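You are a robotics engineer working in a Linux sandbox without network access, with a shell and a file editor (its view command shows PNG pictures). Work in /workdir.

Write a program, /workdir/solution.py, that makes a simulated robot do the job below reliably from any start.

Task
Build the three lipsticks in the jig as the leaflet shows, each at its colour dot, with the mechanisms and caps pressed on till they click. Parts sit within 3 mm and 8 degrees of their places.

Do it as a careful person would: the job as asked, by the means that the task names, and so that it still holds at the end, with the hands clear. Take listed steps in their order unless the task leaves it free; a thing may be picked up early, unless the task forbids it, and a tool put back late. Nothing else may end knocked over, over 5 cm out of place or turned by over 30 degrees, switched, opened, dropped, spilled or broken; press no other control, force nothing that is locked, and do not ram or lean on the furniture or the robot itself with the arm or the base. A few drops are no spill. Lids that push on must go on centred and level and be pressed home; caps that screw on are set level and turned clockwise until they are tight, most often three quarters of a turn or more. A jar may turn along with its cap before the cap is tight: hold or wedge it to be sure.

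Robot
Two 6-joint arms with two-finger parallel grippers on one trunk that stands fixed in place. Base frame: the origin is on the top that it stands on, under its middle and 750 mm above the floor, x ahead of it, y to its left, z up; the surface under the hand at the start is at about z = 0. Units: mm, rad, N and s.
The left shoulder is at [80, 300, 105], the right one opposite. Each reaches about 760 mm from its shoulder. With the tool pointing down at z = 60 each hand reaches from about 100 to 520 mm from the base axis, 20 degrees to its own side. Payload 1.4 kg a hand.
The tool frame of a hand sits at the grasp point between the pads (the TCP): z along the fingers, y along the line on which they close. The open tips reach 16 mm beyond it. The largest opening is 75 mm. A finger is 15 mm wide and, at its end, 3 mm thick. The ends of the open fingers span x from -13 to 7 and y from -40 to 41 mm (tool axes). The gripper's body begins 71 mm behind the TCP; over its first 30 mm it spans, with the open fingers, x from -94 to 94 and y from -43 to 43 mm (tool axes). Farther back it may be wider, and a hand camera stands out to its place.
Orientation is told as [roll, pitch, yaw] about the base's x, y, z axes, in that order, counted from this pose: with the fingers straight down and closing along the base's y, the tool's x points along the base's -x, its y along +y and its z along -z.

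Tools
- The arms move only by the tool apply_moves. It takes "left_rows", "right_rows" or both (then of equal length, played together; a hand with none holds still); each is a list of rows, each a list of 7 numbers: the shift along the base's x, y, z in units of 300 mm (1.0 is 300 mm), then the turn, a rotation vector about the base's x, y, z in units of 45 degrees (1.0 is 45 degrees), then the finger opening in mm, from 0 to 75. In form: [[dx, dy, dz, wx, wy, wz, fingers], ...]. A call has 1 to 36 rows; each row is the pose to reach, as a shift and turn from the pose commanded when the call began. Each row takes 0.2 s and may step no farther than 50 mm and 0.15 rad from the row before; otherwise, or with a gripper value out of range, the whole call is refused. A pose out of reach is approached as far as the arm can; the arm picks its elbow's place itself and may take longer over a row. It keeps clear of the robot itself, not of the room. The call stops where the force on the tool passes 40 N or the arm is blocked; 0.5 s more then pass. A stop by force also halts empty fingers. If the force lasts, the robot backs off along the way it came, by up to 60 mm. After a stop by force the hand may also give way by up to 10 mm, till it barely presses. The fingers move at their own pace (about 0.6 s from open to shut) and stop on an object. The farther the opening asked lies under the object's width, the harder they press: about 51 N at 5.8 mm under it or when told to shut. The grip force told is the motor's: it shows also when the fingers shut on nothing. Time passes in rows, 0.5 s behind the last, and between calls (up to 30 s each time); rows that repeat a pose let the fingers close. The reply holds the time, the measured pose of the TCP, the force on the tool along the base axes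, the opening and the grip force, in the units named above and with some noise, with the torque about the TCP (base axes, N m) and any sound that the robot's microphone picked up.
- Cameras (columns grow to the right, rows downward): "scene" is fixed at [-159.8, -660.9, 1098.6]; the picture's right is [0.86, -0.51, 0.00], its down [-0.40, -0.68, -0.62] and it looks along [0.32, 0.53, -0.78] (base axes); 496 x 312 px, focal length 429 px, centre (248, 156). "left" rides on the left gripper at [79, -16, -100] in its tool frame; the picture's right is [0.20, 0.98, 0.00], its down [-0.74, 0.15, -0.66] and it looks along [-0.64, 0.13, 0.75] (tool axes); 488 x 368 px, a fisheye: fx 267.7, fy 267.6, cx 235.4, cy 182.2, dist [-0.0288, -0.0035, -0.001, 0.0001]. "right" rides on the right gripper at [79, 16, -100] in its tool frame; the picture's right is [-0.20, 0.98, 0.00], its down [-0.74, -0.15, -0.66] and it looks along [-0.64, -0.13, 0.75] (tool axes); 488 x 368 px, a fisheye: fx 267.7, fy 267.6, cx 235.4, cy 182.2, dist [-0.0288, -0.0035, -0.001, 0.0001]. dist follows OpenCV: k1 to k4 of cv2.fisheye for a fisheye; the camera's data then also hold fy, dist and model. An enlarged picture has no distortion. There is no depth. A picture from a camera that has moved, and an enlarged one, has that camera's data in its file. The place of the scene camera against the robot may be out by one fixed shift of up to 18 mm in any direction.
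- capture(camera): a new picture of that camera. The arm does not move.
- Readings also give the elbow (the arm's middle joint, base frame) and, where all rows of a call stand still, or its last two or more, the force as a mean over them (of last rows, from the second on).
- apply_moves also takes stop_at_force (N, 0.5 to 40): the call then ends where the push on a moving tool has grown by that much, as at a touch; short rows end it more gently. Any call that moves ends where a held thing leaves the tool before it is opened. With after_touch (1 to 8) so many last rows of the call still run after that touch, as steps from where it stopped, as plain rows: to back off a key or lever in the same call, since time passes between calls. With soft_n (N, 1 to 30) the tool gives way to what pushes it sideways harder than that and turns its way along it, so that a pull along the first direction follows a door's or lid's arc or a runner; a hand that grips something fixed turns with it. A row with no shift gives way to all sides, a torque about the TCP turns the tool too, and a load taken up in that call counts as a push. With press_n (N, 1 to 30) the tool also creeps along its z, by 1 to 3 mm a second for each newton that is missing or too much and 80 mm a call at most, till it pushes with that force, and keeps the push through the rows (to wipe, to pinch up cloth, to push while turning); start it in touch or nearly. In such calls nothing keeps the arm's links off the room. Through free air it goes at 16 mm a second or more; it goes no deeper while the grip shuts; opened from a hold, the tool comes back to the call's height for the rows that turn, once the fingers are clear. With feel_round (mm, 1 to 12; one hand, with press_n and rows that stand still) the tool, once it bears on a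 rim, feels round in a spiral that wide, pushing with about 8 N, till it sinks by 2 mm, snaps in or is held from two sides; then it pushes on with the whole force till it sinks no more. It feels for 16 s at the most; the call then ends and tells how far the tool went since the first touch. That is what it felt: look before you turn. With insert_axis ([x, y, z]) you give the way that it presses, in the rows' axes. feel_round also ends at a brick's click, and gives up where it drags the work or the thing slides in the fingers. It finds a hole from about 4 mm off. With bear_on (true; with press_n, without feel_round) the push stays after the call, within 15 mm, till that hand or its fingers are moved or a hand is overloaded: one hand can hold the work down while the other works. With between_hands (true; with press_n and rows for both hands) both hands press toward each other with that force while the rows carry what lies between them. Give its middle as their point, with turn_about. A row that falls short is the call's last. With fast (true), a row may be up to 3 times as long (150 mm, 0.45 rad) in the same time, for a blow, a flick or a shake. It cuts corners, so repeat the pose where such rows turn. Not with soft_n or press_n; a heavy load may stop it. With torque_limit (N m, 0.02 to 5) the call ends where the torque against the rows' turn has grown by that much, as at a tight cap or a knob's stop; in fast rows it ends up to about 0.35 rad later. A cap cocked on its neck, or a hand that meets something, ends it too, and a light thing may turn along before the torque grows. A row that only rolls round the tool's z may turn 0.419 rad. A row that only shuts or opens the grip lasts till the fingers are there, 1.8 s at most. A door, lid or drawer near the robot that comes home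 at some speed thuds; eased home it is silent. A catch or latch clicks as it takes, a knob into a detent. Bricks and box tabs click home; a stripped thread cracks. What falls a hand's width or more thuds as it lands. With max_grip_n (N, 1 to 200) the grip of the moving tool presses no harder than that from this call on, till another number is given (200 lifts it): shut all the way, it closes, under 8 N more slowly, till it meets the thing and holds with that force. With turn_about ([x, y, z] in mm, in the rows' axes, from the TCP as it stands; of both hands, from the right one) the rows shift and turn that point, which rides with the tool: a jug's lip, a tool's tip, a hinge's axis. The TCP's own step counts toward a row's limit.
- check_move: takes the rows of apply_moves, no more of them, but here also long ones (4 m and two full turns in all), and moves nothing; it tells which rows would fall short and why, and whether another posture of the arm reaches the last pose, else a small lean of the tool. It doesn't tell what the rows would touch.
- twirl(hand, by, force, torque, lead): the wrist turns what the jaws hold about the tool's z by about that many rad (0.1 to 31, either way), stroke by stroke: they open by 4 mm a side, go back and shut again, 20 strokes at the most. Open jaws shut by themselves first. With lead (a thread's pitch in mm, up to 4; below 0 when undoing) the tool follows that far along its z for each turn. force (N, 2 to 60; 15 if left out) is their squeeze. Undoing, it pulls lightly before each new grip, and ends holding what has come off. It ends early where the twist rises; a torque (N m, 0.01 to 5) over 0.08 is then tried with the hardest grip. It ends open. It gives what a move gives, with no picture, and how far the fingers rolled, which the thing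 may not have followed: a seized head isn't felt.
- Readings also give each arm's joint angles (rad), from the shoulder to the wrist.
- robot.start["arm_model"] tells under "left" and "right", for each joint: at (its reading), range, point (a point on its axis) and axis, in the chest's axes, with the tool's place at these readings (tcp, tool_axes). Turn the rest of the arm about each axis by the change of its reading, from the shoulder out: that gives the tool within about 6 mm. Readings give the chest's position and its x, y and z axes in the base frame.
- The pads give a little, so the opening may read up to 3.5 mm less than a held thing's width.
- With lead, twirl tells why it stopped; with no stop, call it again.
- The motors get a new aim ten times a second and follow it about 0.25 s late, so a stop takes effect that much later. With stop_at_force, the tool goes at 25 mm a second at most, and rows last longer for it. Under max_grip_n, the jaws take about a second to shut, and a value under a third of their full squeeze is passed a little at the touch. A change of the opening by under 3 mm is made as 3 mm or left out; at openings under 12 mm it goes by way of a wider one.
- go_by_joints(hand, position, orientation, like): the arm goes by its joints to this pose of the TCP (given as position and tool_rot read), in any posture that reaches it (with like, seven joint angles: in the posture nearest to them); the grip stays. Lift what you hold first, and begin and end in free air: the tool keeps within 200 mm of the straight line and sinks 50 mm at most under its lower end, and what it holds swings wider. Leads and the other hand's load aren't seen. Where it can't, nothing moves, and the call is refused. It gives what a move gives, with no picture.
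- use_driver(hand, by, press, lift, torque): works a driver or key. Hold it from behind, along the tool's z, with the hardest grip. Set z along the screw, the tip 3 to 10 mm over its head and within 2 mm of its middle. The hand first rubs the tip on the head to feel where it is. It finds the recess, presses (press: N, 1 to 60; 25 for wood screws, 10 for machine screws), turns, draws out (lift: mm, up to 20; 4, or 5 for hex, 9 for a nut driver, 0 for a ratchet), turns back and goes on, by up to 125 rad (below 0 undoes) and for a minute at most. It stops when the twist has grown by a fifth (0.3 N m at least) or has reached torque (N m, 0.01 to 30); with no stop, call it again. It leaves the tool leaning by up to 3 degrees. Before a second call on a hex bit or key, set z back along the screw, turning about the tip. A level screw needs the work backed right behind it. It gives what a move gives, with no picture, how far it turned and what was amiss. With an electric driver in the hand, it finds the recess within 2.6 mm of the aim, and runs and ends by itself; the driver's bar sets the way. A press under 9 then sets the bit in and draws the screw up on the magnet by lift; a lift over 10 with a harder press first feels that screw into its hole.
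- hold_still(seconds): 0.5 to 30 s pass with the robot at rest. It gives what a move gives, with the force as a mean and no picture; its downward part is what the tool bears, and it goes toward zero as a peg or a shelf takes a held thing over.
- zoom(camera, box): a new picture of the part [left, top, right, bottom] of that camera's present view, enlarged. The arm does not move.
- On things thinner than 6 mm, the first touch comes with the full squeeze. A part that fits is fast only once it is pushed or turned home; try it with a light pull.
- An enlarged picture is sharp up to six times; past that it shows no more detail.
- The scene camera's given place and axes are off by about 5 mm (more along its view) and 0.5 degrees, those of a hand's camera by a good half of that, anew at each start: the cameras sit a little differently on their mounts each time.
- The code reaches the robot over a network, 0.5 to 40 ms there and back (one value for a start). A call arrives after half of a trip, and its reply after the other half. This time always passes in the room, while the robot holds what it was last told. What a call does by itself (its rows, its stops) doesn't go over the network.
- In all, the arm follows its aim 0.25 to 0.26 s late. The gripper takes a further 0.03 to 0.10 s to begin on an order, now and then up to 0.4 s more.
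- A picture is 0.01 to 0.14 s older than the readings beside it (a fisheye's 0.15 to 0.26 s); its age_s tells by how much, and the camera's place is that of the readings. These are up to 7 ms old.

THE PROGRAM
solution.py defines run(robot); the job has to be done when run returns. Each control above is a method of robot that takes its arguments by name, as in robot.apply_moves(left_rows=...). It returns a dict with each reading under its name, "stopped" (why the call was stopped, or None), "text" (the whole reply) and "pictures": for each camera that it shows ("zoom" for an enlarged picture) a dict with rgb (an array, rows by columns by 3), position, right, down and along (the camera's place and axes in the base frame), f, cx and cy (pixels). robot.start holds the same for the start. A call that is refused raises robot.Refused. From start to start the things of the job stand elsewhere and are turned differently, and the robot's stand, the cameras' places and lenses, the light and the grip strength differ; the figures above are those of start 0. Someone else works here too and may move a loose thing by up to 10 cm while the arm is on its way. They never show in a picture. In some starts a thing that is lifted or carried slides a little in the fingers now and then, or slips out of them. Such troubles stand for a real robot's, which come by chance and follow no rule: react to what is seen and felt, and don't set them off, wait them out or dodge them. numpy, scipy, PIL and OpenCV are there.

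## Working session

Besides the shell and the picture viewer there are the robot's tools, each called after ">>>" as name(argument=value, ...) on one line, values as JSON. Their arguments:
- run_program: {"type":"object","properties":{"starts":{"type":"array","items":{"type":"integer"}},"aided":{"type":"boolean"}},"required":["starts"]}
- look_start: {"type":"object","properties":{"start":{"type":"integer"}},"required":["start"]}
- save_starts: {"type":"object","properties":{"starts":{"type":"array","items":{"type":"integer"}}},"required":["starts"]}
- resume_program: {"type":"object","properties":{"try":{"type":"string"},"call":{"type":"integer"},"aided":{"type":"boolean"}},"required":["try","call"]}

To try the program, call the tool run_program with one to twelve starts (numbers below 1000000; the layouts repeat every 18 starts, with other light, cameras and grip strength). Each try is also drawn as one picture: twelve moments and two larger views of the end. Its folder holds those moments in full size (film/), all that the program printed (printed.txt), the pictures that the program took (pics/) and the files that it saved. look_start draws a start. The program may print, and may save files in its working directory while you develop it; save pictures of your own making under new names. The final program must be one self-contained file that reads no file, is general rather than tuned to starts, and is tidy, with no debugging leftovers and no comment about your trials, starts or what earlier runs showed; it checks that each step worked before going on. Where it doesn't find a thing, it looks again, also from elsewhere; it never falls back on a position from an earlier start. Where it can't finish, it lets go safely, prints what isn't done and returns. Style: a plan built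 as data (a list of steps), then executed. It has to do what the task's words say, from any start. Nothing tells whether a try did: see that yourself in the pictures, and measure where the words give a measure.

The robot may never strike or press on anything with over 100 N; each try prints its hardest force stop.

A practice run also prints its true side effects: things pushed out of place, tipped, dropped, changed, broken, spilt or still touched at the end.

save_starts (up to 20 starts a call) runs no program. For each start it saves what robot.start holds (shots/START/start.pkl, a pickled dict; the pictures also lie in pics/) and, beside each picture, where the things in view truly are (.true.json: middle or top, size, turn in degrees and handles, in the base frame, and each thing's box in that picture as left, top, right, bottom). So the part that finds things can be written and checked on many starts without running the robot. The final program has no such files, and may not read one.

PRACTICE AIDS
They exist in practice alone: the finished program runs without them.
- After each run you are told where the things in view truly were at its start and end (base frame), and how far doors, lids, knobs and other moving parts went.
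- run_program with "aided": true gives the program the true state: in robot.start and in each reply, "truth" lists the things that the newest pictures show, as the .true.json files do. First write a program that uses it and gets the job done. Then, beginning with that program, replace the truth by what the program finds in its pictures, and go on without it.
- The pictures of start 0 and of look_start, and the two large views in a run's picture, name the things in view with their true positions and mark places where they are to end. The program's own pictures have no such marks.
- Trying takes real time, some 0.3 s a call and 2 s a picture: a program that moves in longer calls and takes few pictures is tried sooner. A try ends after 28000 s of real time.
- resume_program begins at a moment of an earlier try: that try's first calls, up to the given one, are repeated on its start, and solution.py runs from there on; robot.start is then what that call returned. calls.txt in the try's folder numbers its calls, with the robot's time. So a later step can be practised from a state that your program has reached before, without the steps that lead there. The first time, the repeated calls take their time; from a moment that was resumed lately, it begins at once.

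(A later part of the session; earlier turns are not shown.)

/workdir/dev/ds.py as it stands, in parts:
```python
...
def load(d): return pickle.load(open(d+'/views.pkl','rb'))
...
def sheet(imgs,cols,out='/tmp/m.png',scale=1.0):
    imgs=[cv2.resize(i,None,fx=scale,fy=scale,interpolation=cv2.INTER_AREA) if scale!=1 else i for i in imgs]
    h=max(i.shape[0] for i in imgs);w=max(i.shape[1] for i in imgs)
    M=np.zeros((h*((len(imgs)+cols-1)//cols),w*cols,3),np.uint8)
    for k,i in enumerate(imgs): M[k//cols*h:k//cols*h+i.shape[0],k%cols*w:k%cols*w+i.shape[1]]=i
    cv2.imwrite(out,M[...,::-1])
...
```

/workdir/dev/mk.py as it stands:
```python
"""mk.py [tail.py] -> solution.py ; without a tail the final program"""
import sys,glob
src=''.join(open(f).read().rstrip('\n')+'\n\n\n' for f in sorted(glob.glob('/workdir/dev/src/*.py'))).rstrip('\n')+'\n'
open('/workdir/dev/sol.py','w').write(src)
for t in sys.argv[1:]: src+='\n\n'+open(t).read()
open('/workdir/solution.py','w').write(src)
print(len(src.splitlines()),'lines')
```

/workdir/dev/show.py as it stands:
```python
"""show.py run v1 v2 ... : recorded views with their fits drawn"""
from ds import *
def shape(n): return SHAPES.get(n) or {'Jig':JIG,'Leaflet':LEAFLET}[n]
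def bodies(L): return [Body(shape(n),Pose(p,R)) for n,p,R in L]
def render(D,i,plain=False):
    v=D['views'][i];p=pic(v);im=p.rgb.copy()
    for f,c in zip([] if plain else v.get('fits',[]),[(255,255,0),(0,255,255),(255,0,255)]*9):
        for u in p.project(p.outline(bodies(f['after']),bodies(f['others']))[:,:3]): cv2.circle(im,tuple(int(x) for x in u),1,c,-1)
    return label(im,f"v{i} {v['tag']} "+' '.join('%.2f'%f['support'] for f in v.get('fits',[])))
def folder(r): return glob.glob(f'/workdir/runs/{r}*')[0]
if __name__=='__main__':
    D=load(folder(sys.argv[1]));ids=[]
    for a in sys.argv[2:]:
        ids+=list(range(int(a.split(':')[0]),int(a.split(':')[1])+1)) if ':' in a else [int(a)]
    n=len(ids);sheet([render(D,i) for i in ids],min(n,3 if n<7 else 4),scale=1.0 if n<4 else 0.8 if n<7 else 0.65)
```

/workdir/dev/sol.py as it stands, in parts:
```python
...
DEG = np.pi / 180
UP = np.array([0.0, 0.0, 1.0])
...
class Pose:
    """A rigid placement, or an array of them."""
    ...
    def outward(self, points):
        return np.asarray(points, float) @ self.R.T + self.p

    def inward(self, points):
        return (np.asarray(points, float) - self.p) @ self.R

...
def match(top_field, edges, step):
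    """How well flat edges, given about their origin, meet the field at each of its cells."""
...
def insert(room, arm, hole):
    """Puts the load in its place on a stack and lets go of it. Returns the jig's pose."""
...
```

View /tmp/m.png

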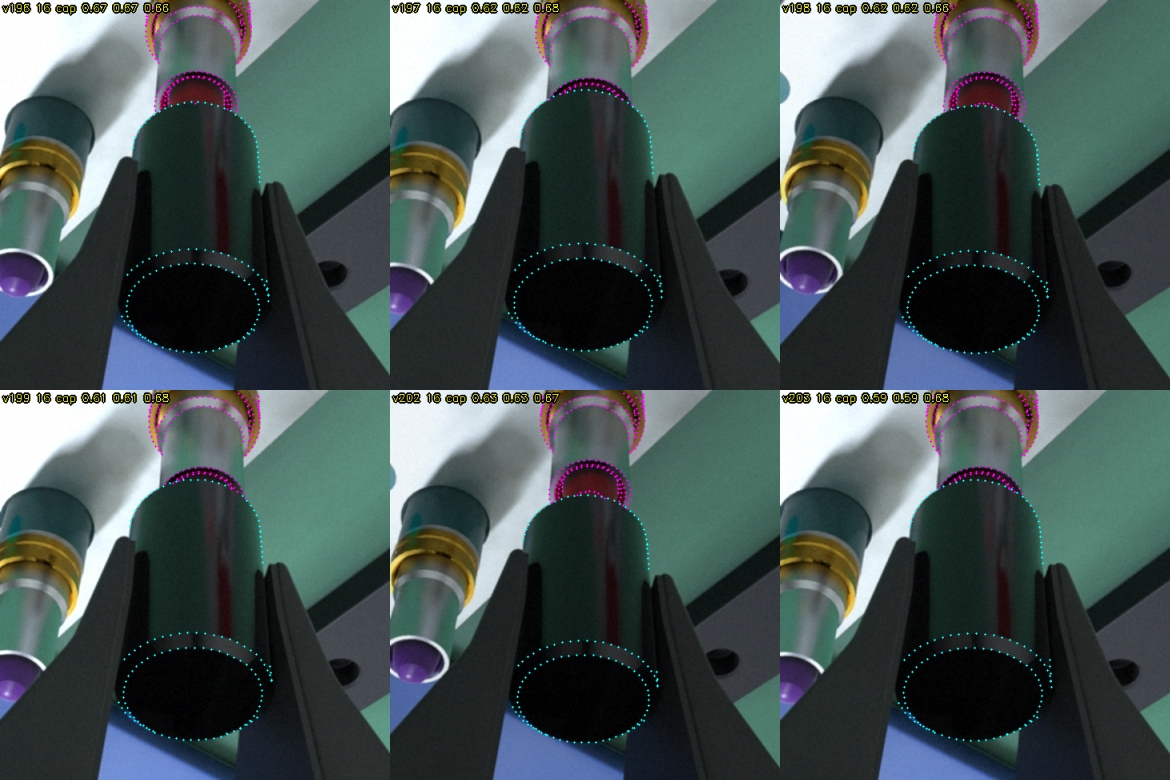

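```bash
cd /workdir/dev; export OMP_NUM_THREADS=1 OPENBLAS_NUM_THREADS=1; python mk.py >/dev/null; cat > /tmp/a.py <<'E'
import sys; sys.path.insert(0,'/workdir/dev')
from show import *
for run,ids in (('030_start14',range(196,204)),('030_start9',range(174,185)),('030_start9',range(111,126))):
    D=load(folder(run))
    for i in ids:
        F=D['views'][i]['fits']; h=[f for f in F if f['who']=='measure_load']; s=[f for f in F if f['who']=='fit_stack']
        if not s or not h: continue
        h=max(h,key=lambda f:f['support'])['after'][0]; b=Pose(*s[0]['after'][0][1:])
        print(run,i,'world',(h[1]-b.outward(UP*12)).round(1),'jig',(b.inward(h[1])-UP*12).round(1),'jig axis deg',(b.axis/DEG).round(1)[:2],'held',(h[2][:,2]/DEG).round(1)[:2])
E
python /tmp/a.py
```

```text
030_start14 196 world [ 0.  -1.3 73. ] jig [ 0.5 -0.4 73. ] jig axis deg [-0.3 -0.7] held [-0.2 -0.2]
030_start14 197 world [-0.7 -1.6 66.7] jig [-0.2 -0.7 66.7] jig axis deg [-0.4 -0.8] held [-0.1 -0.3]
030_start14 198 world [-1.3 -2.4 74.3] jig [-0.7 -1.4 74.3] jig axis deg [-0.4 -0.8] held [0.1 0.1]
030_start14 199 world [-1.8 -1.2 68.3] jig [-1.3 -0.2 68.3] jig axis deg [-0.5 -0.8] held [0.  0.1]
030_start14 200 world [-0.3 -2.5 72.8] jig [ 0.3 -1.4 72.8] jig axis deg [-0.5 -0.8] held [-0. -0.]
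030_start14 201 world [-1.  -1.4 65.9] jig [-0.4 -0.4 66. ] jig axis deg [-0.5 -0.9] held [ 0.1 -0.3]
030_start14 202 world [-0.4 -2.4 73.9] jig [ 0.2 -1.2 73.9] jig axis deg [-0.5 -0.9] held [-0.1  0.1]
030_start14 203 world [-0.7 -1.8 66.8] jig [-0.1 -0.8 66.8] jig axis deg [-0.5 -0.9] held [-0.  -0.1]
030_start9 174 world [-1.8 -1.  69.7] jig [-1.3 -0.8 69.7] jig axis deg [-0.4 -0.1] held [-0.1  0.2]
030_start9 175 world [-2.2 -1.  62.7] jig [-1.7 -0.9 62.7] jig axis deg [-0.4 -0. ] held [ 0.3 -0.1]
030_start9 176 world [-2.6  0.5 69.2] jig [-2.   0.4 69.2] jig axis deg [-0.5  0.1] held [-0.2  0.1]
030_start9 177 world [-1.8 -0.2 63.9] jig [-1.3 -0.4 63.9] jig axis deg [-0.4  0.2] held [0.1 0.1]
030_start9 178 world [-2.7  0.9 61.4] jig [-2.2  0.9 61.4] jig axis deg [-0.4  0.1] held [-0.1  0.1]
030_start9 179 world [-0.9  0.7 70.9] jig [-0.4  0.7 71. ] jig axis deg [-0.4  0. ] held [-0.4  0.2]
030_start9 180 world [-0.4  0.5 64.7] jig [ 0.1  0.5 64.7] jig axis deg [-0.4  0. ] held [ 0.3 -0.4]
030_start9 181 world [-1.2  1.6 57.6] jig [-0.9  1.7 57.6] jig axis deg [-0.3 -0.1] held [ 0.2 -0.1]
030_start9 182 world [-1.2  1.3 65.8] jig [-0.7  1.4 65.8] jig axis deg [-0.4 -0. ] held [ 0.3 -0.4]
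030_start9 183 world [-0.3 -0.2 64.9] jig [ 0.1 -0.1 64.9] jig axis deg [-0.4 -0. ] held [-0.  0.]
030_start9 184 world [-1.8  0.2 59. ] jig [-1.4  0.3 59. ] jig axis deg [-0.4 -0. ] held [ 0.2 -0.2]
030_start9 111 world [-1.   0.3 31.3] jig [-0.9  0.7 31.3] jig axis deg [-0.3 -0.6] held [-0.1  0.1]
030_start9 112 world [-1.3 -0.2 24.7] jig [-1.2  0.1 24.7] jig axis deg [-0.2 -0.6] held [-0.   0.3]
030_start9 113 world [-0.7  1.4 22.2] jig [-0.6  1.6 22.1] jig axis deg [-0.2 -0.6] held [-0.2 -0.2]
030_start9 116 world [ 1.  -1.7 29.5] jig [ 1.1 -1.2 29.5] jig axis deg [-0.3 -1. ] held [0.1 0.1]
030_start9 117 world [ 1.4 -1.5 23.8] jig [ 1.5 -1.1 23.8] jig axis deg [-0.3 -1. ] held [-0.1  0. ]
030_start9 118 world [ 1.1 -2.  22.6] jig [ 1.2 -1.6 22.6] jig axis deg [-0.3 -0.9] held [-0.1  0. ]
030_start9 119 world [ 2.   0.4 27.2] jig [ 2.2  0.8 27.2] jig axis deg [-0.3 -0.9] held [-0.1 -0.1]
030_start9 120 world [ 1.4  0.  20.1] jig [ 1.5  0.3 20.1] jig axis deg [-0.3 -0.9] held [0.  0.1]
030_start9 123 world [ 0.2 -0.3 33.5] jig [ 0.4  0.3 33.5] jig axis deg [-0.3 -1. ] held [-0.2 -0.2]
030_start9 124 world [ 0.4  0.  27.8] jig [ 0.6  0.5 27.8] jig axis deg [-0.3 -1. ] held [-0.3 -0.3]
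030_start9 125 world [ 0.5 -0.  23.1] jig [ 0.6  0.4 23.1] jig axis deg [-0.3 -1.1] held [-0.2 -0.2]
```

```bash
cd /workdir; python - <<'E'
import re,glob,numpy as np,collections
np.set_printoptions(suppress=True,precision=2,linewidth=200)
S=collections.defaultdict(list);C=collections.defaultdict(list);P=collections.defaultdict(list);W=collections.defaultdict(list)
for f in sorted(glob.glob('runs/029*/log.txt')+glob.glob('runs/030*/log.txt')):
    seq=[]
    for l in open(f):
        if 'PICK' in l: seq.append({})
        m=re.match(r'\s+v(\d+) (\w+) (\w+) sup ([\d.]+) n (\d+).*moved \[(.*?)\] \[(.*?)\]',l)
        if not m: continue
        v,who,kind,s,n,d=int(m[1]),m[2],m[3],float(m[4]),int(m[5]),np.array(m[6].split(),float)
        if who=='measure_load':
            if v not in seq[-1] or s>seq[-1][v][1]: seq[-1][v]=(kind,s,d)
        if who=='check_top': C[kind].append([s,n,np.hypot(*d[:2]),d[2]])
        if who in('pick','fit_stack','line_up'): P[who,kind].append(s)
    for q in seq:
        q=list(q.values())
        if len(q)>1: S[q[0][0]].append(q[1][2][2]); W[q[0][0]]+= [x[1] for x in q]
for k in S: print(k,'dz transit',np.sort(S[k])[:5],np.sort(S[k])[-2:],'load support',np.sort(W[k])[:3])
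for k in C: a=np.array(C[k]);print(k,len(a),'sup',np.sort(a[:,0])[:4],'n',a[:,1].min(),'lat',np.sort(a[:,2])[-2:],'dz',np.sort(a[:,3])[[0,1,-2,-1]])
for k in P: print(k,np.sort(P[k])[:5])
E
```

```text
base dz transit [-0.32 -0.31 -0.23 -0.19 -0.19] [0.19 0.19] load support [0.44 0.48 0.49]
weight dz transit [-0.12 -0.11 -0.09 -0.08 -0.08] [0.25 0.27] load support [0.76 0.77 0.77]
mechanism dz transit [-0.2  -0.19 -0.18 -0.17 -0.15] [0.2  0.21] load support [0.72 0.72 0.72]
bullet dz transit [-0.63 -0.39 -0.35 -0.35 -0.29] [1.12 1.28] load support [0.62 0.63 0.64]
collar dz transit [-0.07 -0.05 -0.04 -0.04 -0.04] [0.09 0.1 ] load support [0.8  0.83 0.83]
cap dz transit [-2.03 -1.75 -0.24 -0.2  -0.2 ] [0.16 0.17] load support [0.59 0.6  0.61]
base 54 sup [0.71 0.75 0.77 0.77] n 199.0 lat [0.71 0.85] dz [-0.55 -0.35  0.46  0.64]
weight 54 sup [0.33 0.47 0.55 0.56] n 27.0 lat [1.22 1.26] dz [-1.6  -1.59  1.98  3.5 ]
mechanism 54 sup [0.69 0.69 0.7  0.7 ] n 190.0 lat [0.39 0.54] dz [-2.17 -2.02  1.12  2.82]
bullet 54 sup [0.6  0.64 0.65 0.66] n 38.0 lat [1.1  1.41] dz [-2.24 -1.42  0.96  1.02]
collar 54 sup [0.43 0.47 0.47 0.47] n 96.0 lat [1.41 1.57] dz [-1.28 -0.93  3.01  3.06]
cap 52 sup [0.66 0.68 0.68 0.69] n 155.0 lat [1.5  2.19] dz [-3.04 -2.14  2.38  2.75]
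('pick', 'base') [0.62 0.67 0.67 0.68 0.68]
('line_up', 'Jig') [0.51 0.54 0.55 0.57 0.57]
('fit_stack', 'Jig') [0.68 0.71 0.73 0.74 0.75]
('pick', 'weight') [0.68 0.69 0.72 0.72 0.74]
('fit_stack', 'base') [0.46 0.49 0.49 0.51 0.51]
('pick', 'mechanism') [0.81 0.82 0.82 0.82 0.82]
('pick', 'bullet') [0.39 0.43 0.59 0.64 0.69]
('pick', 'collar') [0.79 0.79 0.82 0.82 0.82]
('pick', 'cap') [0.64 0.67 0.67 0.67 0.68]
```

```bash
cd /workdir; for r in 029_start17 029_start6; do grep -B9 -A3 "SETBACK" runs/$r/log.txt | grep "PICK\|pick\|SETBACK" | cut -c1-130; done
```

```text
  PICK red bullet [613. 183.  -1.] left tilt 40 swing -49 cost 9.8 call 474
    v147 pick bullet sup 0.39 n 111 px/mm 9.0 moved [-5.09  0.48  1.26] [ 0.75  0.12 -0.  ] sd [0.12 0.18 0.14]
SETBACK the red bullet is not under the fingers
  PICK red bullet [608. 178.  -1.] left tilt 40 swing -48 cost 8.8 call 485
  PICK purple bullet [413.  85.  -3.] right tilt 15 swing 3 cost 2.0 call 441
SETBACK the purple bullet is not where it was seen
  PICK purple bullet [437.  89.  -1.] right tilt 20 swing 4 cost 2.4 call 446
    v141 pick bullet sup 0.80 n 116 px/mm 9.5 moved [-9.14 -1.1   1.9 ] [-1.24  0.62 -0.  ] sd [0.1  0.1  0.19]
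    v142 pick bullet sup 0.43 n 116 px/mm 9.2 moved [-5.89  1.09  1.94] [ 0.01 -0.41 -0.  ] sd [0.14 0.14 0.2 ]
SETBACK the purple bullet is not under the fingers
  PICK purple bullet [413.  85.  -3.] right tilt 20 swing 3 cost 2.1 call 462
```

```bash
cd /workdir; python - <<'E'
import sys; sys.path.insert(0,'/workdir/dev')
from show import *
A=load(folder('029_start17'));B=load(folder('029_start6'))
sheet([render(A,146),render(A,147),render(A,150),render(A,151),render(B,139),render(B,140),render(B,141),render(B,142)],4,scale=0.7)
E
sed -n '/^STEP 10 /,/^STEP 11 /p' runs/029_start17/log.txt | cut -c1-140 | head -34; grep -h "^PARTS" runs/029_start6/log.txt | tr ';' '\n' | grep bullet
```

```text
STEP 10 Step(kind='bullet', colour='red', dot='black') at call 472
  PICK red bullet [613. 183.  -1.] left tilt 40 swing -49 cost 9.8 call 474
  #477 l x3 ask [  0.71  -0.29 -51.78] got [ -0.37   0.4  -53.21] F [-3.4  0.8 -1.2] w 29.3   
  #479 l x3 ask [ -2.35  -7.18 -17.29] got [ -0.35  -6.97 -17.82] F [1.2 0.2 1.1] w 29.3 {'stop_at_force': 15}  
    v147 pick bullet sup 0.39 n 111 px/mm 9.0 moved [-5.09  0.48  1.26] [ 0.75  0.12 -0.  ] sd [0.12 0.18 0.14]
SETBACK the red bullet is not under the fingers
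  PICK red bullet [608. 178.  -1.] left tilt 40 swing -48 cost 8.8 call 485
  #486 l x19 ask [-51.57  10.95 -27.89] got [-51.22  13.44 -29.04] F [-1.1  0.1 -0.2] w 29.3   
  #488 l x3 ask [ -1.15  -1.84 -55.29] got [ -1.21  -2.93 -53.94] F [0.2 0.3 0.4] w 29.3   
  #490 l x4 ask [ -2.48   0.49 -25.03] got [ -3.77  -0.38 -31.41] F [ 1.1 -0.7  0.6] w 29.3 {'stop_at_force': 15}  
  #491 l x2 ask [0.77 0.7  6.28] got [ 0.71 -0.22  4.21] F [-0.3  0.4  0.1] w 29.3 {'stop_at_force': 15}  
    v150 pick bullet sup 0.76 n 111 px/mm 8.8 moved [-0.4   0.13  0.16] [1.97 1.23 0.  ] sd [0.09 0.11 0.11]
  #493 l x4 ask [  0.11   1.23 -20.8 ] got [ -0.04   1.28 -17.94] F [ 0.8  0.3 -0.2] w 29.3 {'stop_at_force': 15}  
  #494 l x2 ask [ 0.01  0.02 -2.81] got [ 1.11 -0.3   0.09] F [0.5 0.4 0. ] w 29.3 {'stop_at_force': 15}  
  #495 l x2 ask [-0.76  0.23 -2.91] got [-0.2   0.31 -1.71] F [-0.6 -0.3 -0.4] w 29.3 {'stop_at_force': 15}  
  #496 l x2 ask [-0.63  0.02 -1.21] got [-1.5  -0.29 -3.6 ] F [ 0.6 -0.3 -0.3] w 29.3 {'stop_at_force': 15}  
    v151 pick bullet sup 0.72 n 106 px/mm 9.3 moved [-0.54  1.94  0.4 ] [ 2.08  1.36 -0.  ] sd [0.08 0.1  0.06]
  #498 l x3 ask [0. 0. 0.] got [ 0.  -0.1  0. ] F [ 0.1 -0.3 -0.6] w 10.1   
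  #499 l x2 ask [-0.06  0.07 15.04] got [-0.83  0.86 11.58] F [ 0.  -0.4 -0.7] w 10.1   
    v152 measure_load bullet sup 0.74 n 74 px/mm 9.2 moved [0.08 0.34 0.26] [ 2.28  0.47 -0.02] sd [0.07 0.1  0.08]
    v152 measure_load bullet sup 0.74 n 73 px/mm 9.2 moved [0.1  0.34 0.24] [ 2.42  0.46 -0.02] sd [0.07 0.1  0.08]
  #505 l x2 ask [ 0.06 -1.    1.18] got [ 0.47 -1.71  1.56] F [0.3 0.1 0.4] w 10.1   
    v153 measure_load bullet sup 0.69 n 73 px/mm 9.3 moved [-0.04  0.38  0.16] [-0.26 -1.13  0.01] sd [0.06 0.1  0.07]
    v153 measure_load bullet sup 0.69 n 73 px/mm 9.3 moved [-0.04  0.38  0.16] [-0.26 -1.13  0.01] sd [0.06 0.1  0.07]
    v154 line_up Jig sup 0.73 n 1170 px/mm 2.1 moved [-2.06 -2.83  0.53] [0.12 0.05 1.02] sd [0.08 0.09 0.11]
  #508 l x2 ask [-2.05 -3.03 -9.82] got [-1.44 -2.11 -8.01] F [ 0.5 -0.7  1. ] w 10.1   
  #509 l x2 ask [-0.36 -0.63 -7.95] got [-0.61 -1.25 -7.21] F [0.4 0.3 0. ] w 10.1   
    v155 measure_load bullet sup 0.70 n 74 px/mm 5.8 moved [ 0.23 -0.18 -0.15] [ 0.87 -0.23 -0.01] sd [0.08 0.11 0.09]
    v155 measure_load bullet sup 0.70 n 74 px/mm 5.8 moved [ 0.23 -0.18 -0.15] [ 0.87 -0.23 -0.01] sd [0.08 0.11 0.09]
    v155 fit_stack base sup 0.93 n 168 px/mm 5.4 moved [-0.14  0.18 -0.08] [ 0.01 -0.12 -0.  ] sd [0.1  0.11 0.07]
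  #511 l x2 ask [-0.38  0.55 -6.14] got [-0.33  0.83 -6.04] F [-0.3  0.   0.2] w 10.1   
    v156 measure_load bullet sup 0.70 n 73 px/mm 6.3 moved [ 0.14 -0.05 -0.14] [ 0.65 -0.26 -0.01] sd [0.07 0.11 0.08]
    v156 measure_load bullet sup 0.70 n 73 px/mm 6.3 moved [ 0.14 -0.05 -0.14] [ 0.65 -0.26 -0.01] sd [0.07 0.11 0.08]
    v156 fit_stack base sup 0.91 n 160 px/mm 5.9 moved [ 0.06  0.1  -0.12] [ 0.01 -0.07 -0.  ] sd [0.09 0.1  0.06]
PARTS purple bullet [413.  85.  -3.] 0.70
 red bullet [142. -61.  -2.] 0.68
 pink bullet [ 334. -190.    1.] 0.65
```

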